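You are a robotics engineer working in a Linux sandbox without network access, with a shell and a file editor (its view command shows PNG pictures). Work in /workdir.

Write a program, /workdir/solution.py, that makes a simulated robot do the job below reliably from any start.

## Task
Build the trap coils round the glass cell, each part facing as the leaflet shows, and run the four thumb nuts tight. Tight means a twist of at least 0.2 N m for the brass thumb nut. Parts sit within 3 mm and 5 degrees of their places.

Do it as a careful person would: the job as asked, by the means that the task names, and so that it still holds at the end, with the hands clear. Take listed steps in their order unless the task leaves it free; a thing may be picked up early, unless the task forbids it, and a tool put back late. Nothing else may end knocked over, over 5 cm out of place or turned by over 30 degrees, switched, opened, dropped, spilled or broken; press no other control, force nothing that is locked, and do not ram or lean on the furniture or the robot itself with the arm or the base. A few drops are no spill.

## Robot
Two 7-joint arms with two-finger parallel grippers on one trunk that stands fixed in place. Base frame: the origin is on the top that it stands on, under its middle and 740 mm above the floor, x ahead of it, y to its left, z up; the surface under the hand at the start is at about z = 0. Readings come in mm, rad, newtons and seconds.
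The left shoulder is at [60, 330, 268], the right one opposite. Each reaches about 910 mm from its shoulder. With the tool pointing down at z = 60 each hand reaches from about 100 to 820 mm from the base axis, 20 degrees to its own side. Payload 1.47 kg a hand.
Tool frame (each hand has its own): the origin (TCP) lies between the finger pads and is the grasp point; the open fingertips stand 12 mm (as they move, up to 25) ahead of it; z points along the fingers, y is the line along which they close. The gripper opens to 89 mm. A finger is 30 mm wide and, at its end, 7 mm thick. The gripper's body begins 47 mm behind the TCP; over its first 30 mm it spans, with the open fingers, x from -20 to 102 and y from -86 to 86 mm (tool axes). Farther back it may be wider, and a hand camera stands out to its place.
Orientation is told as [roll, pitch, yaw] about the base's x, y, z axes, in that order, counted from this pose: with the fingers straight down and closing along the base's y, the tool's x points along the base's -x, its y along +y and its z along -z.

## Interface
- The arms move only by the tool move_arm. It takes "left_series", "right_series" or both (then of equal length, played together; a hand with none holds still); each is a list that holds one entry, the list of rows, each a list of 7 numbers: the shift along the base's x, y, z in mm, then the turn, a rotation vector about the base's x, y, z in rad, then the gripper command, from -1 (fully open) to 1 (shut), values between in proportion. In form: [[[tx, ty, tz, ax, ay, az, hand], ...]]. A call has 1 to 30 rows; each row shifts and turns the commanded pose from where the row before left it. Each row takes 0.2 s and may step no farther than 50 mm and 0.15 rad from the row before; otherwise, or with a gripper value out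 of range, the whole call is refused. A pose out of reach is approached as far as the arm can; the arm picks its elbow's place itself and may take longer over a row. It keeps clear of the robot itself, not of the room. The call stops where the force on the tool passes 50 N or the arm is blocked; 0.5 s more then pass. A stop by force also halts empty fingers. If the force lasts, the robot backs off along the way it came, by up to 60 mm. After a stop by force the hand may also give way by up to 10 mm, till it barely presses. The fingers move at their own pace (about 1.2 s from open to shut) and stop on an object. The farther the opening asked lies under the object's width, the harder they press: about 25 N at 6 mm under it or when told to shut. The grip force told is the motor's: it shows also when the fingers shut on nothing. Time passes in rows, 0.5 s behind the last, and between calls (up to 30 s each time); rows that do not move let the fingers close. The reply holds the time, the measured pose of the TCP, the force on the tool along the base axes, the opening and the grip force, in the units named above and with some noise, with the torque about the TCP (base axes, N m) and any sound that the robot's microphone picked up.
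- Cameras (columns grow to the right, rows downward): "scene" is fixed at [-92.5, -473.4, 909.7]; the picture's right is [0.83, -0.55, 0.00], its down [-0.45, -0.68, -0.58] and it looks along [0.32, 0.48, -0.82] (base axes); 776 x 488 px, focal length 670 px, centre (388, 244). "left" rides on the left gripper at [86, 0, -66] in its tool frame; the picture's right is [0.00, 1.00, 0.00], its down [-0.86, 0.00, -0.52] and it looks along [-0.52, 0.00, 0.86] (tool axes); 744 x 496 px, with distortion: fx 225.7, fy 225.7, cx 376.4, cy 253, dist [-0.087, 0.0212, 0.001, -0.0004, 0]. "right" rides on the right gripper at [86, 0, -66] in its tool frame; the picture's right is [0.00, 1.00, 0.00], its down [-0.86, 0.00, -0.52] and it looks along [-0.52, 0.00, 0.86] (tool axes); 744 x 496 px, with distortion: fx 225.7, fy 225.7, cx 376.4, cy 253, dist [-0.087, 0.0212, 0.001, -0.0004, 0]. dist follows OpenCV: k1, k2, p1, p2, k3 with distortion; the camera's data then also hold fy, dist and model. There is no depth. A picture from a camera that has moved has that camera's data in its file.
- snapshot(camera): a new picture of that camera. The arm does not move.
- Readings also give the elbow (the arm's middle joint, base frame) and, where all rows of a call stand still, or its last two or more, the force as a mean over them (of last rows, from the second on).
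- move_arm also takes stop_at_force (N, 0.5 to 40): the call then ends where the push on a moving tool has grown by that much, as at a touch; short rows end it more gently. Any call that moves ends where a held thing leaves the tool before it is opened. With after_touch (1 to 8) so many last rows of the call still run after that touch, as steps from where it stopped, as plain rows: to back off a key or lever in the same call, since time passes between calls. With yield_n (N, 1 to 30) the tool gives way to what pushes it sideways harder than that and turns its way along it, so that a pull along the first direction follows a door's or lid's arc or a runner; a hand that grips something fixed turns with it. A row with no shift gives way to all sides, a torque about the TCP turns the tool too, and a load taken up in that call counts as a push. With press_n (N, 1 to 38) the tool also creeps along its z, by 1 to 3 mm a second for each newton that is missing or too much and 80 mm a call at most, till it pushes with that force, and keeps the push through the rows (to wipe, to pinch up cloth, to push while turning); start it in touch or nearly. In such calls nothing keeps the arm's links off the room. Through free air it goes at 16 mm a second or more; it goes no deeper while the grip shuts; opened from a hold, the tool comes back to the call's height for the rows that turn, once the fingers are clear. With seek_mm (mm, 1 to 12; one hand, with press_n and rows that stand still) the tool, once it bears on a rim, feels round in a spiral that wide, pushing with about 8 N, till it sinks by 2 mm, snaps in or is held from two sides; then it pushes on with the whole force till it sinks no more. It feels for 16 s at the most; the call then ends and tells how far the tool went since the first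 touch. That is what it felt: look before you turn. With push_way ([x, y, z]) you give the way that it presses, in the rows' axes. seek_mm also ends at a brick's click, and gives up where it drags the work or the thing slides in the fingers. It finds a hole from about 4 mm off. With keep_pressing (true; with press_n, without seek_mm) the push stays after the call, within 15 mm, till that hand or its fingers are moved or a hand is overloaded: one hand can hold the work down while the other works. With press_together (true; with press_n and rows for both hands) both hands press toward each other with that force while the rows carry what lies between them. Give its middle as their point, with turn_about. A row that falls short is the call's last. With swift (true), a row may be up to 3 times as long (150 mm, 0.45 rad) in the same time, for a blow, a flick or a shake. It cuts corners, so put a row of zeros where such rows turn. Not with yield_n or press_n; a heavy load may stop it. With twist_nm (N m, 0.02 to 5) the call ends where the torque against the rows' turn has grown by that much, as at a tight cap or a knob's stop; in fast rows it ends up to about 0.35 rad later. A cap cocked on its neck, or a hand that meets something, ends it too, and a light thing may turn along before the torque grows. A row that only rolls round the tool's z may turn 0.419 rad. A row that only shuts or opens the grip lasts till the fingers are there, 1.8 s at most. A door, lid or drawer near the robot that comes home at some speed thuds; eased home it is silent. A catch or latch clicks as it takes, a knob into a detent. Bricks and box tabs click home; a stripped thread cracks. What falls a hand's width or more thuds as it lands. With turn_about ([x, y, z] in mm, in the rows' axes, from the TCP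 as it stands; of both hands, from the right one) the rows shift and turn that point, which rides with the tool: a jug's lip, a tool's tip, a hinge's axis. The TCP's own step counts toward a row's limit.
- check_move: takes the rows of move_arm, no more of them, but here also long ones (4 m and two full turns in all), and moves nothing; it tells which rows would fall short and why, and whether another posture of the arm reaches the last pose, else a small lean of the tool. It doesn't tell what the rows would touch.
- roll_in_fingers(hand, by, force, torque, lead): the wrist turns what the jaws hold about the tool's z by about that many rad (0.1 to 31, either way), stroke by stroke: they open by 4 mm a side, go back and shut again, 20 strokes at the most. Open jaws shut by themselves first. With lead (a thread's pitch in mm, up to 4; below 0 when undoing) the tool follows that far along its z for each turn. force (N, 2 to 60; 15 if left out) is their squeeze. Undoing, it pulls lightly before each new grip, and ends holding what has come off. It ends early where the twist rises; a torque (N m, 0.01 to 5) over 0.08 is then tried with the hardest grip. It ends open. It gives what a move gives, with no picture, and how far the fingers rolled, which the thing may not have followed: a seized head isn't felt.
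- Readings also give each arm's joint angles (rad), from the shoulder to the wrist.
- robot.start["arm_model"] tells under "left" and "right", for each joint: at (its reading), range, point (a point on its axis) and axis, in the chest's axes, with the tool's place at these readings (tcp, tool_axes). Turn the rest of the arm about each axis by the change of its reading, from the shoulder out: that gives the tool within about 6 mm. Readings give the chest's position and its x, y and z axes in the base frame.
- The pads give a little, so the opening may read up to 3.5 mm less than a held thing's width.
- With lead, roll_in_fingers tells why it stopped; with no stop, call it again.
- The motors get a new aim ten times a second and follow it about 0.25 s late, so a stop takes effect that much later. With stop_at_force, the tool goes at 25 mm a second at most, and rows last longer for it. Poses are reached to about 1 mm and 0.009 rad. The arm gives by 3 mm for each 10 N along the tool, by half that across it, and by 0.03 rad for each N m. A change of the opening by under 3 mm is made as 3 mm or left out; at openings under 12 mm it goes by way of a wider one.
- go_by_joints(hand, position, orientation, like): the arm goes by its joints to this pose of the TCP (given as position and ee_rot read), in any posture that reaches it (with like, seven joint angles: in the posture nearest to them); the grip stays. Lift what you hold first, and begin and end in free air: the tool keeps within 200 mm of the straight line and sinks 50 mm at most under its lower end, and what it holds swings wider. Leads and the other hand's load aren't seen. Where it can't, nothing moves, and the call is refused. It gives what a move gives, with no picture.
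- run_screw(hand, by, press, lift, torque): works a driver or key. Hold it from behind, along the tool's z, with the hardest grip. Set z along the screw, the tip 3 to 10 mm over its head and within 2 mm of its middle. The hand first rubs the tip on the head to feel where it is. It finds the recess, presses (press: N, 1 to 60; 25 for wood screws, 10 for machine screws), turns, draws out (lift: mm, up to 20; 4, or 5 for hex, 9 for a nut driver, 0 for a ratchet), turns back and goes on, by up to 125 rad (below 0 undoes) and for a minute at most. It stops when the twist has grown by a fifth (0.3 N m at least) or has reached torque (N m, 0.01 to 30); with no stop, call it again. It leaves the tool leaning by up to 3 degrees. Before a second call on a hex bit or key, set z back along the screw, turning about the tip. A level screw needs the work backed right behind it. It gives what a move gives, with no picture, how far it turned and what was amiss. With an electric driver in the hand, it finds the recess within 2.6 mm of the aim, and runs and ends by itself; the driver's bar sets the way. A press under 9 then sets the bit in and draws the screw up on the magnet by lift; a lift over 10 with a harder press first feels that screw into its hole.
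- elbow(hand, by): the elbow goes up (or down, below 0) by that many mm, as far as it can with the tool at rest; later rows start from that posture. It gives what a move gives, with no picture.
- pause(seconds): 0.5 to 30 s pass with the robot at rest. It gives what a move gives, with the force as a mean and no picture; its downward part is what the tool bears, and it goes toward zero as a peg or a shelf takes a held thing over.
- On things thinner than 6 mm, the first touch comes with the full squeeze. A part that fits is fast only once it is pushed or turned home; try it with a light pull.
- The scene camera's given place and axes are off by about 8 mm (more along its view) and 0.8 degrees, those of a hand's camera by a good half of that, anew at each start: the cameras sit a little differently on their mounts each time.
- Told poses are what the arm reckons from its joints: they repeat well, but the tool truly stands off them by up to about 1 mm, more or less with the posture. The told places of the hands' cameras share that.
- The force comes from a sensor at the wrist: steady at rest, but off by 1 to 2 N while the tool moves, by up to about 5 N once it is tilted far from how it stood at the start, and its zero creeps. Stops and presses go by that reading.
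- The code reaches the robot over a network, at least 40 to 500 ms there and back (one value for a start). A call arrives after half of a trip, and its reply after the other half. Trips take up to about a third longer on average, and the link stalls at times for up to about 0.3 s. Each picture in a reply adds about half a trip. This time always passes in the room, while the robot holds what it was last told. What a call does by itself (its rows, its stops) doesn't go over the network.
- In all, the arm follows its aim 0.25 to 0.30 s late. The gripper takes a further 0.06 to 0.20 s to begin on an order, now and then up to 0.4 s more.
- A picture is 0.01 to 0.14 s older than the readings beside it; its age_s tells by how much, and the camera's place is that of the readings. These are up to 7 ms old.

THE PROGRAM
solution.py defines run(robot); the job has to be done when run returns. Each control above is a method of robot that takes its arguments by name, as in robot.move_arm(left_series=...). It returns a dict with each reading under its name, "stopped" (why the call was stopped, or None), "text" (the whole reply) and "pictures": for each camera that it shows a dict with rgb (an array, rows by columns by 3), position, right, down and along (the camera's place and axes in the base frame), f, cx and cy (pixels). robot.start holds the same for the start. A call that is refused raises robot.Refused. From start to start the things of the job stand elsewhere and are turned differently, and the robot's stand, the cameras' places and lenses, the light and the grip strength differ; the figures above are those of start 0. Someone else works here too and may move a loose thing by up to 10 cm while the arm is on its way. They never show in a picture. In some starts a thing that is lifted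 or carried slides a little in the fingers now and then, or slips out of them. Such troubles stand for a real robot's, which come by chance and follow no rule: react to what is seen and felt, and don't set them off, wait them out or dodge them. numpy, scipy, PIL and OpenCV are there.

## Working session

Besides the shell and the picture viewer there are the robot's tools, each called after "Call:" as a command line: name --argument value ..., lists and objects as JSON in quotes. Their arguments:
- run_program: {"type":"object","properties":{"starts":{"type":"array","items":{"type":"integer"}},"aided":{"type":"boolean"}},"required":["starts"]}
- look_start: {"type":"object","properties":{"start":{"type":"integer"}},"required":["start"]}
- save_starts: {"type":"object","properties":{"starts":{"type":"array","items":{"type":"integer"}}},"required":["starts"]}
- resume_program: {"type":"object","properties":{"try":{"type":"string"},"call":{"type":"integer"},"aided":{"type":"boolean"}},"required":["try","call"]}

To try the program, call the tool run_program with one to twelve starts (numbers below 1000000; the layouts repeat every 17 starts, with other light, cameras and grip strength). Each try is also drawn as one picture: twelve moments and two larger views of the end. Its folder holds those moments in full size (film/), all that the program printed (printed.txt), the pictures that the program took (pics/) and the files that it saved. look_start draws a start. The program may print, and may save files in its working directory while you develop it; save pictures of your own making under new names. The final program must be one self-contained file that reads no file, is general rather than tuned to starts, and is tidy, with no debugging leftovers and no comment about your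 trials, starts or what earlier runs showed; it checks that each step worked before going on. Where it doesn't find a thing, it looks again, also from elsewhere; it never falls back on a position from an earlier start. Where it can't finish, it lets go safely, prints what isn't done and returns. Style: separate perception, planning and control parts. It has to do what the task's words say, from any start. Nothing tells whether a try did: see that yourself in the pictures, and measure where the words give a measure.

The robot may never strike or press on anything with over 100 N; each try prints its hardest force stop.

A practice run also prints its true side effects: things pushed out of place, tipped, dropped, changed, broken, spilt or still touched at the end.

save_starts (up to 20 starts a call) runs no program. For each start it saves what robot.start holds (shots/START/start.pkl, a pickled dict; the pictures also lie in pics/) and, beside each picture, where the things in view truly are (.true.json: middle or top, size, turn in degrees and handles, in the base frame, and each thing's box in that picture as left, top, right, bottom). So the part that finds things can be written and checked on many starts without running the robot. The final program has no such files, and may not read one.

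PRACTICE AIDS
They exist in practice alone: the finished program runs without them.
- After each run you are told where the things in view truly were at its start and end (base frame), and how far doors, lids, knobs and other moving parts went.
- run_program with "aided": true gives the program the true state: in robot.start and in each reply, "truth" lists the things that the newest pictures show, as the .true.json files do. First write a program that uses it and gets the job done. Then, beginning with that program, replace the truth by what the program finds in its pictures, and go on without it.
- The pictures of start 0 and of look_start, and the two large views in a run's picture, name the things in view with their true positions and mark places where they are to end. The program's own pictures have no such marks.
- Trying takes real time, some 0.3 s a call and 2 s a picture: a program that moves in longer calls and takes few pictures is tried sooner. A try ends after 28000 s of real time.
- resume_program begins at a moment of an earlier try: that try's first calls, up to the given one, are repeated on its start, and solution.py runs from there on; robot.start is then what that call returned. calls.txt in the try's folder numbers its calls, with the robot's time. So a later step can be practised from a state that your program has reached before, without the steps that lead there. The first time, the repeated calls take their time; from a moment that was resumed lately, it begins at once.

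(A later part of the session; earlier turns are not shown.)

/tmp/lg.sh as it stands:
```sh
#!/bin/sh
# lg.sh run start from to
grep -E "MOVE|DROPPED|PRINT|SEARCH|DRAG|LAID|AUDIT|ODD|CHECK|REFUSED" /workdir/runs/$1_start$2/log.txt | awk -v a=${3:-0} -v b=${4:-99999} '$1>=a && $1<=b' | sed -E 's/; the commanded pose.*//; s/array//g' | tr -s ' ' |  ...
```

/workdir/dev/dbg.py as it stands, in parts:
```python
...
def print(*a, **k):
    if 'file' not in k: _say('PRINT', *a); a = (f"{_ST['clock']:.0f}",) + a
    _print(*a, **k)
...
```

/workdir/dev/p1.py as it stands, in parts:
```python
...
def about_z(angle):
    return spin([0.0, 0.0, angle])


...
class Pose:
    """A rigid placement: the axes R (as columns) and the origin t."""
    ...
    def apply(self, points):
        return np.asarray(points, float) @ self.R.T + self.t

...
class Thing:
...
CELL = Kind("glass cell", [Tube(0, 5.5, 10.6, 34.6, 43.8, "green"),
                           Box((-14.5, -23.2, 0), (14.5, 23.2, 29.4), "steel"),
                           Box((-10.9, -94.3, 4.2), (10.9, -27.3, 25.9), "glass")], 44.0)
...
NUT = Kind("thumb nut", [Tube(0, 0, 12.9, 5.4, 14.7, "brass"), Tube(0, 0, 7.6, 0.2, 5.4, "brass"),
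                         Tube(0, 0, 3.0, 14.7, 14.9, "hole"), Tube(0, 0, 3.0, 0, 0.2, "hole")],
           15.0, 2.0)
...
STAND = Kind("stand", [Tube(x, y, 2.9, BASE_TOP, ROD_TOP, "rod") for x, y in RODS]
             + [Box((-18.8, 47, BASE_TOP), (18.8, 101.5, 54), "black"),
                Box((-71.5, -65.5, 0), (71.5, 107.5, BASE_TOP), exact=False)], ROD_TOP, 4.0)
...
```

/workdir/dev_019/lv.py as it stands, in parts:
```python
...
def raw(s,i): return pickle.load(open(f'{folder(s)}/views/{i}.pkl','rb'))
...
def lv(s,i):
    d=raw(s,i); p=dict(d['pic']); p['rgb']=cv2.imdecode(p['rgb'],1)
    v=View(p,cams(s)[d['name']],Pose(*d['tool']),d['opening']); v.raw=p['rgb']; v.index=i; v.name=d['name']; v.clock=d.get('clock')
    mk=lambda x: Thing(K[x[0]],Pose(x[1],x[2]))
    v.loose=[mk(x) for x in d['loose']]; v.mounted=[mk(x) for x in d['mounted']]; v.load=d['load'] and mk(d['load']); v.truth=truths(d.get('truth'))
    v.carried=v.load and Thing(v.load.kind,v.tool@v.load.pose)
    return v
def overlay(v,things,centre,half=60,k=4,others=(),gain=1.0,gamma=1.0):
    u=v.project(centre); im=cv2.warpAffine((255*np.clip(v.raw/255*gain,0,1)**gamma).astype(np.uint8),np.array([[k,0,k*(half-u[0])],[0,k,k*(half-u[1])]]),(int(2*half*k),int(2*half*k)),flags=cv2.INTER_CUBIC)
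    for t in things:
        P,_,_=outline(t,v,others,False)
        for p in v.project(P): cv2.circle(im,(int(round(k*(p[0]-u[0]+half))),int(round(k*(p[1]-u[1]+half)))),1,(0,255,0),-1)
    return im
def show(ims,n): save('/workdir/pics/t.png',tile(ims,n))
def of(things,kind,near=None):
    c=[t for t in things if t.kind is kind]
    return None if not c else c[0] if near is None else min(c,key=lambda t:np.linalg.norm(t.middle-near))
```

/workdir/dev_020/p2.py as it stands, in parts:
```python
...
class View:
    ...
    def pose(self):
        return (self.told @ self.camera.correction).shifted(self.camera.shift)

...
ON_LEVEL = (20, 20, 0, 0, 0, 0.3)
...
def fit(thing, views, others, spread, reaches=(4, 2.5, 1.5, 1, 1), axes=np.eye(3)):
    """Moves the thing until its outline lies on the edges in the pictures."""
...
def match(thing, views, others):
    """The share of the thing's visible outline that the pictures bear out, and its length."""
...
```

```bash
cd /workdir && cat > /tmp/a.py <<'E'
exec(open('/workdir/dev/lv.py').read())
ims=[]
for s,i,j in ((55,28,31),(60,41,44)):
    v=lv(s,i); w=lv(s,j); c=of(lv(s,j+2).loose+lv(s,j+3).loose,CELL) 
    for k in range(i,j+6):
        c=of(lv(s,k).loose,CELL) or c
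    t=of(v.truth,CELL); print(t.raw, c and (c.middle,c.pose.R))
    for k in (i-1,i,i+1): ims.append(overlay(lv(s,k),[],np.array(t.raw['centre'],float),70,3))
show(ims,3)
v=lv(56,111); print([t.raw['centre'] for t in lv(56,112).truth if t.kind is NUT], v.clock)
E
python3 /tmp/a.py; grep -n -B12 "1381.4" runs/025_start56/log.txt | cut -c1-170 | head -30;  /tmp/lg.sh 025 56 1100 1381
```

```text
{'name': 'glass vacuum cell', 'centre': [425.0, 191.0, 15.0], 'size': [30.0, 118.0, 44.0], 'yaw': 19.0, 'tilt': 90, 'foot_top_z': [0.0, 30.0]} None
{'name': 'glass vacuum cell', 'centre': [450.0, 186.0, 28.0], 'size': [30.0, 118.0, 44.0], 'yaw': -145.0, 'tilt': 90, 'foot_top_z': [0.0, 57.0]} None
[[362.0, -87.0, 118.0], [133.0, -429.0, 10.0], [74.0, 492.0, -732.0], [275.0, -15.0, 118.0]] 1371.9
422- 1344.1 c721   view 108 r p[ 280.25 -430.02  300.1 ] F[-0.1 -0.5  0. ] w88.7 tw2.57
423- 1348.1 c724   view 109 r p[ 280.35 -430.02  300.1 ] F[-0.3 -0.4 -0.2] w88.7 tw1.61
424- 1352.8 c727   view 110 r p[ 370.15 -399.92  299.9 ] F[-0.3 -0.1 -0.1] w88.7 tw0.41
425- 1352.8 c727 SEARCH [99, 100, 101, 102, 103, 104, 105, 106, 107, 108, 109, 110] MISSING ['thumb nut'] 
426- 1352.8 c728 MOVE thumb nut [ 135.16 -432.58    7.5 ] arm -1 relay [ 330. -300.    0.] t0 from t0 w25.2 roll0.00 lean 15 15 twist 3.1 3.1 D124
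427- 1370.9 c730   lower 102.9 r p[ 137.25 -436.52  103.1 ] F[-0.4 -0.5  0. ] w36.7 tw2.34
428- 1371.9 c732   view 111 r p[ 137.35 -436.62  103.3 ] F[-0.4 -0.6  0. ] w36.7 tw2.34
429- 1371.9 c732   review *thumb nut [ 0.09 -0.12] q0.80
430- 1375.5 c733   settle 1 miss 0.39 r p[ 137.75 -436.82   46.  ] F[-0.5 -0.4  0.1] w36.7 tw2.35
431- 1376.8 c734   lower 32.0 r p[ 137.75 -437.02   32.5 ] F[-0.5 -0.3 -0.1] w36.7 tw2.33
432- 1378.2 c735   lower 29.0 r p[ 137.75 -436.92   29.  ] F[-0.4 -0.4  0. ] w36.7 tw2.33
433- 1379.7 c736   grip 0.0 r p[ 137.75 -436.92   29.1 ] F[-0.3 -0.5  0.1] w25.2 tw2.33
434: 1381.4 c737   ODD move_arm stopped in row 5 (right hand): the held thing left the tool; the commanded pose is now the measured one {}
435: 1381.4 c737 PRINT Thumb nut: it slipped out of the fingers.
 1135.3 c620 MOVE thumb nut [ 398. -383.36 7.5 ] arm -1 seat from t0 w25.2 roll0.00 lean 0 0 twist 3.0 3.2 D267
 1157.2 c632 ODD move_arm stopped in row 8 (right hand): the held thing left the tool
 1157.2 c632 PRINT Thumb nut: it slipped out of the fingers.
 1162.4 c634 ODD move_arm None {'heard': 'thud, thud'}
 1173.8 c642 SEARCH [81, 82, 83] MISSING ['thumb nut'] 
 1189.5 c651 SEARCH [84, 85, 86] MISSING ['thumb nut'] 
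 1269.9 c689 SEARCH [87, 88, 89, 90, 91, 92, 93, 94, 95, 96, 97, 98] MISSING ['thumb nut'] 
 1352.8 c727 SEARCH [99, 100, 101, 102, 103, 104, 105, 106, 107, 108, 109, 110] MISSING ['thumb nut'] 
 1352.8 c728 MOVE thumb nut [ 135.16 -432.58 7.5 ] arm -1 relay [ 330. -300. 0.] t0 from t0 w25.2 roll0.00 lean 15 15 twist 3.1 3.1 D124
```

View /workdir/pics/t.png

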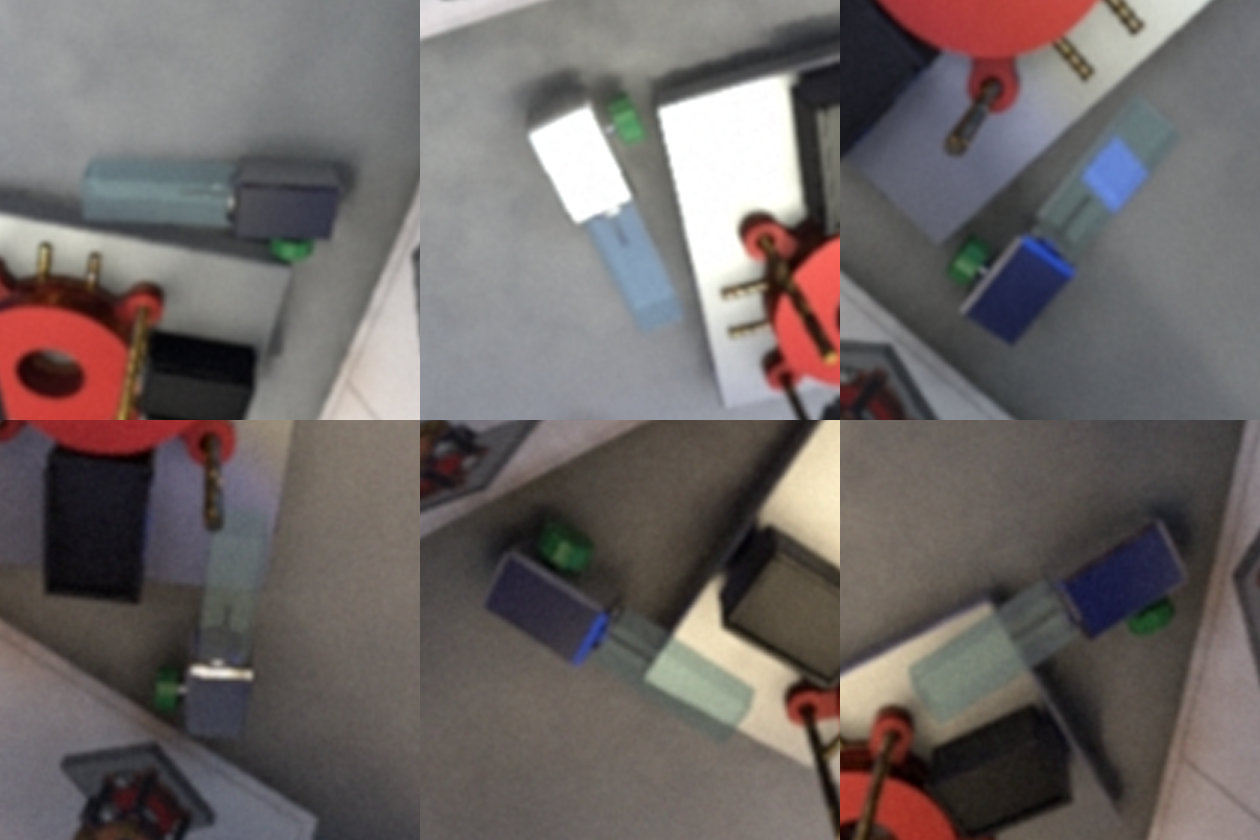

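```bash
cd /workdir && /tmp/lg.sh 025 57 900 1200 170; echo; /tmp/lg.sh 025 64 335 900 150 | awk 'NR<14 || NR>44' ; echo; /tmp/lg.sh 025 62 2430 2860 210
```

```text
 916.0 c551 ODD move_arm None {'heard': 'thud'}
 918.6 c553 DROPPED thumb nut [211.8, -99.4, 213.5] S [ 201.3 -117.43 213.5 ]
 918.6 c554 PRINT Thumb nut: it slipped out of the fingers.
 935.2 c564 SEARCH [76, 77, 78] MISSING [] thumb nut [ 48. -42. 8.] t177
 935.2 c565 MOVE thumb nut [ 454.01 -244.77 10.48] arm -1 relay [ 435. -105. 0.] t0 from t43 w25.2 roll0.00 lean 43 0 twist 3.0 3.1 D519
 976.8 c584 MOVE thumb nut [ 435.55 -104.16 7.5 ] arm -1 seat from t0 w25.2 roll0.00 lean 0 0 twist 3.1 3.1 D362
 1030.7 c628 MOVE none
 1030.7 c628 DRAG thumb nut [ 48.07 -41.71 7.79] None
 1030.7 c628 PRINT Thumb nut: there is no way to take it.
 1042.8 c632 SEARCH [84] MISSING [] thumb nut [ 50. -43. 8.] t0
 1042.8 c633 MOVE thumb nut [ 50.29 -42.97 7.5 ] arm -1 relay [150. -45. 0.] t0 from t0 w25.2 roll0.00 lean 15 15 twist 1.0 3.0 D164
 1088.0 c653 MOVE thumb nut [150.59 -43.66 7.5 ] arm 1 seat from t0 w25.2 roll-0.00 lean 0 0 twist 3.2 3.2 D309
 1111.0 c666 PRINT Thumb nut: it has shifted in the fingers.
 1133.8 c676 MOVE thumb nut [360.48 -45.02 7.5 ] arm -1 seat from t0 w25.2 roll-0.00 lean 0 0 twist 3.2 3.1 D338
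 1142.0 c680 PRINT Thumb nut: things are no longer where they were.
 1159.2 c690 SEARCH [91, 92, 93] MISSING [] thumb nut [362. -22. 8.] t178
 1159.2 c691 MOVE thumb nut [361.87 -21.79 7.67] arm -1 relay [366.5 -41.25 12.9 ] t90 from t178 w25.2 roll0.02 lean 62 30 twist 2.2 3.0 D235

 338.2 c194 ODD move_arm None {'heard': 'thud'}
 340.7 c196 DROPPED spacer [397.8, 125.9, 247.5] S [ 24.15 -10.11 247.5 ]
 340.7 c196 PRINT Spacer: it slipped out of the fingers.
 353.5 c205 SEARCH [34, 35, 36] MISSING [] spacer [543. 168. 33.] t59
 353.5 c206 CHECK ["row 11 (row 11: the arm would meet the robot's body; short by 11.0 mm and 0.0 rad; another posture of the arm reaches the last pos
 353.5 c207 CHECK ["row 13 (row 13: the arm would meet the robot's body; short by 7.0 mm and 0.0 rad; another posture of the arm reaches the last pose
 353.5 c208 CHECK ["row 9 (row 9: the arm would meet the robot's body; short by 28.0 mm and 0.0 rad; another posture of the arm reaches the last pose)
 374.3 c210 CHECK ['row 9, 10, 11 (row 9: the arm would meet the other arm; short by 40.0 mm and 0.087 rad; another posture of the arm reaches the las
 376.9 c212 MOVE spacer [ 204.53 -251.85 28.8 ] arm -1 seat from t0 w15.2 roll0.00 lean 15 15 twist 3.2 1.2 D168
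 427.4 c250 CHECK ["row 11 (row 11: the arm would meet the robot's body; short by 7.0 mm and 0.0 rad; another posture of the arm reaches the last pose
 436.5 c252 MOVE spacer [ 253.44 -314.68 36.8 ] arm 1 seat from t0 w15.2 roll0.00 lean 15 15 twist 2.5 3.6 D542
 496.6 c291 MOVE spacer [ 487.3 -293.12 7.16] arm -1 relay [ 270. -150. -0.2] t0 from t90 w15.2 roll0.00 lean 30 60 twist 3.0 5.0 D503
 540.0 c311 MOVE spacer [ 270.36 -150.84 28.8 ] arm 1 seat from t0 w15.2 roll0.00 lean 0 0 twist 3.3 3.6 D451
 786.9 c439 PRINT Spacer: there is no way to take it.
 801.8 c448 SEARCH [76, 77, 78] MISSING [] spacer [720. 268. 10.] t90
 801.8 c448 MOVE none
 801.8 c448 DRAG spacer [720.37 268.29 9.82] None
 801.8 c448 PRINT Spacer: there is no way to take it.
 821.1 c454 SEARCH [79, 80] MISSING [] spacer [657. 252. 91.] t48
 821.1 c454 MOVE none
 821.1 c454 DRAG spacer [657.08 251.96 91.35] None
 821.1 c454 PRINT Spacer: there is no way to take it.
 838.7 c463 SEARCH [81, 82, 83] MISSING [] spacer [473. 29. 8.] t90
 838.7 c463 MOVE none
 838.7 c463 DRAG spacer [473.28 29.44 7.95] None
 838.7 c463 PRINT Spacer: there is no way to take it.
 861.8 c472 SEARCH [84, 85, 86] MISSING [] spacer [491. 106. 8.] t91
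 861.8 c472 MOVE none
 861.8 c472 DRAG spacer [490.8 106.27 8.23] None
 861.8 c472 PRINT Spacer: there is no way to take it.
 885.8 c481 SEARCH [87, 88, 89] MISSING [] spacer [399. 125. 77.] t1
 885.8 c482 MOVE spacer [399.22 124.6 77.36] arm 1 seat from t1 w15.2 roll-0.01 lean 1 0 twist 2.4 3.1 D327

 2436.7 c1378 DROPPED thumb nut [290.9, 112.1, 212.9] S [-38.83 -40.41 212.9 ]
 2436.7 c1378 PRINT Thumb nut: it slipped out of the fingers.
 2454.6 c1387 SEARCH [106, 107, 108] MISSING [] thumb nut [289. 114. 118.] t0
 2470.9 c1389 MOVE thumb nut [442.92 20.04 7.57] arm 1 relay [435. -60. 14.9] t180 from t178 w25.2 roll-0.02 lean 2 0 twist 2.5 2.9 D418
 2522.1 c1408 MOVE thumb nut [434.52 -60.67 7.4 ] arm -1 relay [438.75 -66.5 12.9 ] t90 from t180 w25.2 roll-0.00 lean 60 30 twist 2.9 1.8 D260
 2575.0 c1427 MOVE thumb nut [434.93 -60.03 12.9 ] arm 1 relay [ 372.44 -109.43 5.03] t43 from t90 w25.2 roll0.00 lean 30 17 twist 2.8 2.1 D352
 2602.5 c1438 ODD move_arm None {'left hand out of reach, approached as far as the arm can': 'row 12 (row 12: joint 1 at its end (1 is at the shoulder); short by 4.0 mm and 0.087 rad)'}
 2602.5 c1438 PRINT Thumb nut: the left hand was stopped on its way.
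 2629.1 c1448 CHECK ['row 18, 19, 20 (row 18: joint 3, 5 at its end (1 is at the shoulder); short by 6.0 mm and 0.07 rad; another posture of the arm reaches the last pose)']
 2629.1 c1449 CHECK ['row 18, 19, 20, 21, 22 (row 18: joint 3, 5 at its end (1 is at the shoulder); short by 4.0 mm and 0.087 rad; another posture of the arm reaches the la']
 2635.6 c1451 MOVE thumb nut [360.74 -90.48 10.52] arm 1 relay [360. -90. 0.] t0 from t43 w25.2 roll0.00 lean 43 0 twist 4.4 3.0 D369
 2646.3 c1453 ODD move_arm None {'left hand out of reach, approached as far as the arm can': 'row 11 (row 11: joint 1 at its end (1 is at the shoulder); short by 5.0 mm and 0.0 rad)'}
 2646.3 c1453 PRINT Thumb nut: it is out of reach.
 2658.1 c1456 CHECK ['row 17, 18, 19 (row 17: joint 5 at its end (1 is at the shoulder); short by 10.0 mm and 0.105 rad; another posture of the arm reaches the last pose)']
 2658.1 c1457 CHECK ['row 19, 20, 21 (row 19: joint 3, 5 at its end (1 is at the shoulder); short by 21.0 mm and 0.122 rad; another posture of the arm reaches the last pose']
 2658.1 c1458 CHECK ['row 22, 23, 24 (row 22: joint 3, 5 at its end (1 is at the shoulder); short by 3.0 mm and 0.052 rad; another posture of the arm reaches the last pose)']
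 2673.9 c1460 MOVE thumb nut [360.74 -90.48 10.52] arm 1 relay [285. -90. 0.] t0 from t43 w25.2 roll0.00 lean 43 0 twist 1.3 3.2 D370
 2688.1 c1465 PRINT Thumb nut: things are no longer where they were.
 2699.4 c1470 ODD move_arm None {'left hand out of reach, approached as far as the arm can': 'row 12 (row 12: joint 1 at its end (1 is at the shoulder); short by 2.0 mm and 0.07 rad)'}
 2699.4 c1470 PRINT One view is left out: the left hand was stopped on its way.
 2705.7 c1473 SEARCH [116, 117] MISSING [] thumb nut [367. -91. 9.] t5
 2705.7 c1474 MOVE thumb nut [366.76 -90.51 8.8 ] arm 1 seat from t5 w25.2 roll0.00 lean 5 0 twist 4.5 3.0 D450
 2736.8 c1488 PRINT Thumb nut: it has shifted in the fingers.
 2761.5 c1498 MOVE thumb nut [405.28 -59.64 7.5 ] arm -1 seat from t0 w25.2 roll0.00 lean 0 0 twist 3.3 3.0 D363
 2846.0 c1548 ODD move_arm None {'right hand out of reach, approached as far as the arm can': 'row 7 (row 7: joint 6, 7 at its end (1 is at the shoulder); short by 4.0 mm and 0.122 rad)'}
 2846.0 c1548 PRINT One view is left out: the right hand was stopped on its way.
 2847.2 c1549 ODD move_arm None {'right hand out of reach, approached as far as the arm can': 'row 1 (row 1: joint 6, 7 at its end (1 is at the shoulder); short by 22.0 mm and 0.052 rad)'}
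 2847.2 c1549 PRINT One view is left out: the right hand was stopped on its way.
 2857.1 c1555 AUDIT [124, 125] stand moved [-0.37 -2.46 0. ] 3.55 copper plate 0.09/48 | red coil 0.12/53 | glass cell 0.37/185 | spacer 0.27/47 | spacer 0.03/48 | spacer 0.04/8 | spacer 0.11/88 | blue coil 0.1
 2857.1 c1555 PRINT The trap coils are built and the four thumb nuts are tight.
```

```bash
cd /workdir && for s in 57 58 59 60 61 62 63 64 56; do echo == $s; grep -E "DROPPED|left the tool" -A12 runs/025_start$s/log.txt | grep -E "DROPPED|left the tool|SEARCH" | sed -E 's/; the commanded pose.*//; s/SEARCH \[[0-9, ]*\]/S/; s/ODD move_arm stopped in//' | tr -s ' ' | cut -c1-110; done; grep -h -E "LAID|AUDIT" runs/025_start*/log.txt | grep -E "LAID|LOST" | cut -c1-200
```

```text
== 57
 205.2 c107 DROPPED red coil [310.2, 139.1, 212.0] S [-28.48 0.02 212. ]
 219.9 c118 S MISSING [] red coil [313. 111. 38.] t0
 660.2 c403 DROPPED copper plate [340.5, 152.3, 211.7] S [-39.25 31.12 211.7 ]
 674.8 c413 S MISSING [] copper plate [317. 144. 111.] t14
 918.6 c553 DROPPED thumb nut [211.8, -99.4, 213.5] S [ 201.3 -117.43 213.5 ]
 935.2 c564 S MISSING [] thumb nut [ 48. -42. 8.] t177
== 58
 764.0 c422 DROPPED copper plate [299.1, 424.4, 211.0] S [-284.41 45.12 211. ]
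 779.5 c432 S MISSING ['thumb nut'] copper plate [286. 431. 4.] t0
== 59
 215.1 c104 row 4 (right hand): the held thing left the tool
 233.5 c114 S MISSING [] red coil [ 262. -260. 10.] t0
 335.8 c160 DROPPED glass cell [397.6, -54.9, 219.3] S [-54.19 92.97 219.3 ]
 349.9 c169 S MISSING [] glass cell [460. -15. 15.] t89
 759.5 c393 DROPPED spacer [357.6, -212.7, 247.1] S [103.61 53.28 247.1 ]
 775.5 c402 S MISSING [] spacer [ 358. -211. 29.] t0
 1166.5 c631 row 17 (right hand): the held thing left the tool
 1186.6 c641 S MISSING [] thumb nut [178. -60. 8.] t177
== 60
 139.6 c78 DROPPED copper plate [391.3, 177.7, 211.4] S [-74.51 70.59 211.4 ]
 153.1 c88 S MISSING ['copper plate'] 
 194.5 c97 S MISSING [] copper plate [386. 192. 21.] t16
 366.7 c200 DROPPED glass cell [434.1, 172.3, 219.6] S [-47.1 104.39 219.6 ]
 377.9 c209 S MISSING [] glass cell [478. 205. 20.] t90
== 61
 336.1 c188 DROPPED spacer [274.9, -39.9, 247.5] S [ 40.08 -39.84 247.5 ]
 351.3 c197 S MISSING ['spacer'] 
 374.4 c206 S MISSING [] spacer [276. -40. 63.] t0
 704.2 c408 DROPPED thumb nut [495.8, -363.7, 155.0] S [292.37 260.06 155. ]
 720.8 c418 S MISSING [] thumb nut [ 493. -327. 7.] t179
 794.4 c463 DROPPED thumb nut [311.9, -40.5, 213.1] S [ 30.65 -4.09 213.1 ]
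 809.3 c472 S MISSING [] thumb nut [308. -33. 113.] t0
== 62
 1907.2 c1112 DROPPED blue coil [319.9, 40.3, 212.3] S [ 38.02 -29.41 212.3 ]
 1924.1 c1121 S MISSING [] blue coil [345. -19. 24.] t20
 2287.1 c1295 DROPPED thumb nut [427.3, 31.0, 212.9] S [ 72.19 72.97 212.9 ]
 2304.7 c1304 S MISSING [] thumb nut [443. 20. 8.] t178
 2436.7 c1378 DROPPED thumb nut [290.9, 112.1, 212.9] S [-38.83 -40.41 212.9 ]
 2454.6 c1387 S MISSING [] thumb nut [289. 114. 118.] t0
== 63
 484.6 c324 DROPPED blue coil [343.2, 133.1, 212.9] S [ 18.45 -4.89 212.9 ]
 498.9 c333 S MISSING [] blue coil [372. 130. 82.] t25
 632.0 c410 DROPPED copper plate [193.2, 143.9, 211.7] S [168.03 -21.92 211.7 ]
 645.9 c420 S MISSING [] copper plate [197. 154. 4.] t0
 819.8 c485 DROPPED thumb nut [319.3, 166.9, 212.3] S [ 41.06 -39.54 212.3 ]
 841.6 c496 S MISSING [] thumb nut [320. 167. 118.] t0
== 64
 177.2 c99 row 7 (left hand): the held thing left the tool
 191.0 c109 S MISSING [] red coil [276. -89. 10.] t0
 340.7 c196 DROPPED spacer [397.8, 125.9, 247.5] S [ 24.15 -10.11 247.5 ]
 353.5 c205 S MISSING [] spacer [543. 168. 33.] t59
 1063.8 c583 row 5 (left hand): the held thing left the tool
 1080.0 c593 S MISSING [] copper plate [216. 262. 4.] t0
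 1159.0 c636 row 5 (left hand): the held thing left the tool
 1175.0 c646 S MISSING [] thumb nut [195. 53. 8.] t0
== 56
 435.6 c250 DROPPED spacer [396.8, -111.3, 247.7] S [-72.52 66.23 247.7 ]
 450.8 c259 S MISSING [] spacer [484. -89. 7.] t90
 729.1 c416 DROPPED copper plate [249.9, -32.4, 210.8] S [ 65.34 -27.6 210.8 ]
 744.9 c426 S MISSING [] copper plate [236. -38. 56.] t62
 1157.2 c632 row 8 (right hand): the held thing left the tool
 1173.8 c642 S MISSING ['thumb nut'] 
 1189.5 c651 S MISSING ['thumb nut'] 
 1381.4 c737 row 5 (right hand): the held thing left the tool
 1398.8 c747 S MISSING ['thumb nut'] thumb nut [ 133. -430. 10.] t38
```

```bash
cd /workdir && grep -E "GAUGE|SEARCH" runs/025_start62/log.txt | head -4 | cut -c1-330; awk '$1>120 && $1<560' runs/025_start62/log.txt | grep -v -E "  lower|  bear|  settle|  view" | tr -s ' ' | cut -c1-150 | awk 'NR<16 || /refit|INSERT|SLIDE|PRINT|MOVE|AUDIT/' | head -50
```

```text
   83.2 c40 SEARCH [0, 1, 2, 3, 4, 5, 6, 7, 8, 9, 10, 11] MISSING [] leaflet [527.  91. 132.] t0 | peg board [ 340. -243.   12.] t0 | stand [340.  84.  57.] t0 | copper plate [461. 395.   4.] t0 | copper plate [ 74. 149.   4.] t0 | red coil [179. -77.  10.] t0 | blue coil [345. -99.  10.] t0 | glass cell [220. 315.  22.] t0 | sp
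  117.0 c52 GAUGE right [-0.43  1.99  5.05] [-7.99  5.28  7.29] shift [0. 0. 0.] offset [0.59 1.29 0.  ] stand [338.79  87.21   0.  ] -76.13950403661835
  149.7 c65 GAUGE left [1.92 0.9  9.49] [-9.99 -6.02  0.48] shift [0. 0. 0.] offset [ 0.61 -0.4   0.  ] stand [338.79  87.21   0.  ] -76.13950403661835
 1924.1 c1121 SEARCH [77, 78, 79] MISSING [] blue coil [345. -19.  24.] t20
 149.7 c65 GAUGE left [1.92 0.9 9.49] [-9.99 -6.02 0.48] shift [0. 0. 0.] offset [ 0.61 -0.4 0. ] stand [338.79 87.21 0. ] -76.13950403661835
 149.7 c66 MOVE copper plate [461.2 394.86 4. ] arm 1 seat from t0 w30.5 roll0.00 lean 0 0 twist 2.4 4.1 D312
 162.8 c70 review *copper plate [0.27 0.5 ] q0.74
 175.4 c76 grip 0.0 l p[446.21 373.1 26.2 ] F[ 0.5 -0.1 2.4] w33.9 tw2.41
 184.2 c80 refit carry copper plate q0.66 d[-0.15 0.24 0.48] r[-0.12 0.17 -0.06]
 184.2 c80 INSERT copper plate seated [345.09 61.21 46.72] entry 139.7
 198.4 c89 TRY feel [345.09 61.21 139.72] sunk -0.88
 214.2 c100 TRY feel [343.73 60.87 139.72] sunk -0.98
 230.2 c111 TRY feel [346.45 61.54 139.72] sunk -0.88
 237.4 c116 TRY feel [344.7 59.87 139.72] sunk 0.52
 253.4 c127 TRY feel [344.12 62.2 139.72] sunk -0.78
 269.3 c138 TRY feel [346.06 60.21 139.72] sunk -0.38
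 278.2 c144 TRY feel [345.48 62.54 139.72] sunk -0.78
 285.3 c149 TRY feel [342.38 60.53 139.72] sunk -0.88
 300.2 c159 TRY feel [347.81 61.88 139.72] sunk -0.88
 305.5 c164 refit carry copper plate q0.69 d[ 0.03 -0.01 0.09] r[ 1.74 -2.84 1.35]
 305.5 c164 INSERT copper plate seated [345.03 61.14 46.58] entry 139.6
 461.9 c269 SLIDE True 0.82
 468.1 c274 refit inspect copper plate q0.69 d[ 2.98 -0.68 0.26] r[0. 0. 1.11]
 485.8 c283 refit inspect copper plate q0.74 d[ 3.02 -0.19 0.68] r[ 0. 0. -0.28]
 485.8 c283 PRINT Copper plate: it doesn't sit right.
 485.8 c284 MOVE copper plate [339.32 84.24 25.68] arm 1 relay [375. 315. 0.] t0 from t0 w30.5 roll0.00 lean 0 0 twist 2.6 3.3 D283
 515.1 c296 refit carry copper plate q0.65 d[-0.26 0.32 0.48] r[ 0.57 -0.44 -2.28]
 552.8 c313 refit audit stand q0.77 d[ 3.15 -0.24 0. ] r[ 0. 0. -4.36]
 552.8 c313 AUDIT [29, 30, 31, 32] stand moved [ 0.53 -3.11 0. ] -0.25 
 552.8 c314 MOVE copper plate [375.09 314.68 4. ] arm 1 seat from t0 w30.5 roll0.00 lean 0 0 twist 3.3 2.6 D242
```

```bash
cd /workdir && grep -h -E "GAUGE" runs/02[025]_start*/log.txt | awk '{$1="";$2="";print}' | sed -E 's/\[ /[/g' | cut -c1-140 | head -50; grep -E "  view (1[0-9]|2[0-1]) " runs/025_start62/log.txt | cut -c1-120
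cat > /tmp/a.py <<'E'
exec(open('/workdir/dev/lv.py').read())
V=[lv(62,i) for i in range(12,20)]
T=of(V[0].truth,STAND); print(T.pose.t)
ims=[]
for v in V:
    st=Thing(STAND,Pose((338.79,87.21,0),about_z(math.radians(-76.14)))); q0=match(st,[v],[])
    a=Thing(STAND,st.pose); fit(a,[v],[],ON_LEVEL,(6,4,2.5,1.5,1,1))
    print(v.index,v.name,q0,a.pose.t,round(math.degrees(a.pose.yaw),2),match(a,[v],[]))
    ims.append(overlay(v,[st],st.pose.apply((0,20,60)),65,2.4,gamma=0.7))
show(ims,4)
E
python3 /tmp/a.py
```

```text
  GAUGE right [1.58 -0.65 -0.38] [-8.1 -7.4 3.69] shift [0. 0. 0.] offset [1.48 0.42 0. ] stand [379.75 88.2 0. ] -9.400884262887239
  GAUGE left [2.62 -2.86 1.15] [-0.19 -11.98 5.22] shift [2.25 0.7 -0. ] offset [2.33 -0.3 -0. ] stand [379.75 88.2 0. ] -9.400884262887239
  GAUGE right [4.27 0.43 10.53] [-7.95 -7.2 3.32] shift [0. 0. 0.] offset [-1.44 0.58 0. ] stand [316.66 -50.28 0. ] -173.9124889124003
  GAUGE left [2.12 -3.01 1.47] [4.21 8.95 0.01] shift [-2.19 0.13 -0. ] offset [-1.63 1.04 -0. ] stand [316.66 -50.28 0. ] -173.912488912400
  GAUGE right [-1.85 1.79 -7.97] [2.3 3.21 2.9 ] shift [0. 0. 0.] offset [-0.67 -1.02 0. ] stand [311.47 110.82 0. ] -85.44275064238553
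  GAUGE left [-3.8 1.66 -3.93] [-7.45 -4.34 0.72] shift [0.55 -2.23 -0. ] offset [0. -1.72 -0. ] stand [311.47 110.82 0. ] -85.4427506423855
  GAUGE right [0.48 -0.82 -7.79] [0.17 1.46 3. ] shift [0. 0. 0.] offset [-0.59 1.26 0. ] stand [324.73 -10.76 0. ] -105.52918537005091
  GAUGE left [2.76 -1.47 -2.87] [-0.42 -2.05 -6.14] shift [-1.8 1.19 0. ] offset [-0.85 1.36 0. ] stand [324.73 -10.76 0. ] -105.52918537005
  GAUGE right [-4.37 -3.78 -0.84] [6.2 2.47 -1.03] shift [0. 0. 0.] offset [0.59 -1.24 0. ] stand [362.15 127.5 -0. ] -177.60381126479552
  GAUGE left [5.61 -4.71 -2.09] [-2.73 2.79 3.53] shift [1.25 -0.9 -0. ] offset [0.39 -1.1 -0. ] stand [362.15 127.5 -0. ] -177.603811264795
  GAUGE right [1.74 1.28 -4.57] [-5.57 2.28 -5.28] shift [0. 0. 0.] offset [0.78 1.13 0. ] stand [345.3 -69.88 0. ] -178.51678570110852
  GAUGE left [0.43 -1.46 7.53] [0.24 1.8 0.54] shift [0.28 1.03 -0. ] offset [0.91 0.32 -0. ] stand [345.3 -69.88 0. ] -178.51678570110852
  GAUGE right [3.19 -0.72 3.91] [-2.04 0.82 3.52] shift [0. 0. 0.] offset [1.58 -0.55 0. ] stand [219.19 172.48 0. ] 0.9096130287253346
  GAUGE left [0.77 1.07 -7.69] [-0.07 0.73 3.79] shift [1.56 1.67 0. ] offset [0.98 0.75 0. ] stand [219.19 172.48 0. ] 0.9096130287253346
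  GAUGE right [5.04 -0.8 -1.93] [-8.92 -7.6 -5.2 ] shift [0. 0. 0.] offset [-0.88 -1.17 0. ] stand [229.2 35.95 -0. ] -94.08027366958456
  GAUGE left [4.96 -2.72 12.91] [0.67 5.65 -7.02] shift [-0.71 -2.43 0. ] offset [-1.44 -1.59 0. ] stand [229.2 35.95 -0. ] -94.080273669584
  GAUGE right [2.03 0.73 -1.45] [-4. 2.05 -6.82] shift [0. 0. 0.] offset [-0.92 -0.25 0. ] stand [375.27 87.85 0. ] -9.263518178237943
  GAUGE left [-1.05 0.6 2.11] [-6.25 -6. 2. ] shift [-1.31 -0.55 -0. ] offset [-1.46 0.24 -0. ] stand [375.27 87.85 0. ] -9.263518178237943
  GAUGE right [5.71 -5.18 3.49] [2.73 -7.95 -1.43] shift [0. 0. 0.] offset [1.33 -0.28 0. ] stand [322.15 195.91 0. ] -86.905601959049
  GAUGE left [2.23 -1.84 -11.14] [1.84 -10.31 3.5 ] shift [2.08 0.29 -0. ] offset [1.75 -0.45 -0. ] stand [322.15 195.91 0. ] -86.9056019590
  GAUGE right [2.21 -6.05 -2.39] [-7.23 -7.52 12.33] shift [0. 0. 0.] offset [-1.35 -0.59 0. ] stand [275.79 15.4 0. ] -84.9358883671484
  GAUGE left [3.19 1.66 4.39] [-2.26 3.76 -0.7 ] shift [-1.14 -1.88 -0. ] offset [-1.22 -0.95 -0. ] stand [275.79 15.4 0. ] -84.935888367148
  GAUGE right [-0.83 2.32 2.6 ] [1.39 -6.83 8.97] shift [0. 0. 0.] offset [-1.06 0.02 0. ] stand [358.65 -219.72 -0. ] -106.31203368490284
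  GAUGE left [-1.58 2.42 -6.35] [1.13 6.26 -2.56] shift [-1.52 -1.35 -0. ] offset [-1.36 -0.66 -0. ] stand [358.65 -219.72 -0. ] -106.312033
  GAUGE right [-2.51 4.57 -0.36] [-7.31 -6.71 4.43] shift [0. 0. 0.] offset [0.06 1.36 0. ] stand [363.53 97.96 0. ] -89.63727257830743
  GAUGE left [-2.5 1.3 -3.21] [-1.81 3.45 -6.95] shift [-1.25 1.98 -0. ] offset [-0.43 1.82 -0. ] stand [363.53 97.96 0. ] -89.6372725783074
  GAUGE right [4.07 1.3 0.18] [4.96 5.37 -2.43] shift [0. 0. 0.] offset [-0.65 -1.42 0. ] stand [317.71 -53. 0. ] -174.0300110070611
  GAUGE left [1.26 -4.58 -3.92] [-9.17 4.8 -5.02] shift [-0.26 -2.46 0. ] offset [-1.09 -1.98 0. ] stand [317.71 -53. 0. ] -174.030011007061
  GAUGE right [2.91 1.25 -10.49] [-1.85 -2.47 -3.77] shift [0. 0. 0.] offset [-0.01 -1.56 0. ] stand [312.49 110.71 0. ] -85.37050775503235
  GAUGE left [-5.58 4.36 -15.66] [0.21 -1.12 7.2 ] shift [0.93 -1.41 -0. ] offset [-0.04 -1.29 -0. ] stand [312.49 110.71 0. ] -85.370507755
  GAUGE right [-0.7 4.51 -6.86] [1.63 1.91 -1.78] shift [0. 0. 0.] offset [-1.17 -0.42 0. ] stand [254.03 140.04 0. ] -89.97514059996628
  GAUGE left [0.77 -0.39 -5.77] [4.47 2.56 1.92] shift [-1.13 -0.37 -0. ] offset [-1.23 0.39 -0. ] stand [254.03 140.04 0. ] -89.97514059996
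  GAUGE right [1.89 1.72 13.28] [-3.53 1.65 1.79] shift [0. 0. 0.] offset [-0.64 1.04 0. ] stand [304.53 -108.84 0. ] -89.99196486786302
  GAUGE left [2.44 1.26 -4.84] [-7.42 4.7 2.47] shift [-0.84 0.93 0. ] offset [-0.29 1.21 0. ] stand [304.53 -108.84 0. ] -89.99196486786302
  GAUGE right [-4.75 -1.77 1.27] [-5.95 6.82 1.23] shift [0. 0. 0.] offset [-0.19 -1.31 0. ] stand [371.78 76.93 0. ] -57.50954502233668
  GAUGE left [1.95 0.71 0.98] [2.49 0.72 4.51] shift [1.29 -0.92 -0. ] offset [0.65 -0.57 -0. ] stand [371.78 76.93 0. ] -57.50954502233668
  GAUGE right [-3.78 3.39 1.45] [3.8 4.41 4.42] shift [0. 0. 0.] offset [-0.93 0.64 0. ] stand [324.15 -12.04 0. ] -105.67583263203107
  GAUGE left [-0.41 -0.41 3.77] [-0.59 -2.29 7.17] shift [-2.06 0.05 -0. ] offset [-1.41 0.55 -0. ] stand [324.15 -12.04 0. ] -105.675832632
  GAUGE right [-0.43 1.99 5.05] [-7.99 5.28 7.29] shift [0. 0. 0.] offset [0.59 1.29 0. ] stand [338.79 87.21 0. ] -76.13950403661835
  GAUGE left [1.92 0.9 9.49] [-9.99 -6.02 0.48] shift [0. 0. 0.] offset [0.61 -0.4 0. ] stand [338.79 87.21 0. ] -76.13950403661835
  GAUGE right [-3.31 -0.26 1.27] [-2.96 1.09 -3.08] shift [0. 0. 0.] offset [0.32 1.2 0. ] stand [361.82 129.01 0. ] -177.59189709438627
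  GAUGE left [-5.05 5.66 -0.36] [-4.42 1.7 -5.3 ] shift [-0.67 0.51 -0. ] offset [0.07 0.18 -0. ] stand [361.82 129.01 0. ] -177.59189709438
  GAUGE right [-1.5 1.43 7.77] [10.62 -1.21 0.11] shift [0. 0. 0.] offset [1.29 -0.07 0. ] stand [418.84 110.3 0. ] 166.26420263219453
  GAUGE left [-2.36 -0.47 -3.81] [3.13 -10.31 -6.79] shift [1. 0.06 -0. ] offset [0.73 -0.87 -0. ] stand [418.84 110.3 0. ] 166.264202632194
   77.6 c37   view 10 r p[ 330.1 -480.   300.1] F[-0.5  0.3  0. ] w88.9 tw1.83
   83.2 c40   view 11 r p[ 420.1 -450.7  300.1] F[-0.6  0.1 -0.3] w88.9 tw0.54
  100.4 c43   view 12 r p[338.9  83.8 169.8] F[-0.4  0.2 -0.3] w88.9 tw0.71
  106.0 c46   view 13 r p[339.   83.4 169.8] F[-0.4  0.1 -0.2] w88.9 tw2.29
  111.5 c49   view 14 r p[339.8  83.5 169.9] F[-0.1  0.3  0.2] w88.9 tw3.75
  117.0 c52   view 15 r p[339.7  83.8 170.4] F[-0.7  0.5 -0.2] w88.9 tw5.28
  133.1 c56   view 16 l p[338.9  86.9 169.7] F[0.  0.2 0. ] w88.9 tw5.21
  138.8 c59   view 17 l p[338.8  86.7 170.1] F[-0.1  0.  -0.1] w88.9 tw3.73
  144.3 c62   view 18 l p[339.1  86.8 170.2] F[ 0.   0.2 -0.1] w88.9 tw2.30
  149.7 c65   view 19 l p[338.8  86.8 170. ] F[ 0.1  0.  -0.1] w88.9 tw0.76
  162.8 c70   view 20 l p[445.91 372.5   99.6 ] F[-0.2  0.1 -0.2] w41.3 tw2.44
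  184.2 c80   view 21 l p[345.11  61.   160.8 ] F[-0.1  0.1 -4.3] w33.5 tw4.04
[338.62  84.92   0.  ]
12 right (0.8335474646836993, 388) [338.82  87.19   0.  ] -76.18 (0.8374164397172164, 388)
13 right (0.8203056345868703, 364) [338.86  87.14   0.  ] -76.14 (0.8241677077195515, 364)
14 right (0.8159808315429158, 388) [338.7   87.26   0.  ] -76.15 (0.8234513875177214, 388)
15 right (0.8798581677494227, 394) [338.76  87.27   0.  ] -76.15 (0.881994265261797, 394)
16 left (0.23431524390332828, 389) [339.5  83.6   0. ] -76.29 (0.7993676140139585, 389)
17 left (0.10190329584328549, 364) [340.06  83.73   0.  ] -76.26 (0.8081032969562135, 364)
18 left (0.1880731676785724, 388) [339.74  83.85   0.  ] -76.27 (0.7880925979057677, 389)
19 left (0.13363605568604048, 394) [339.59  83.84   0.  ] -76.21 (0.8412786933485786, 394)
```

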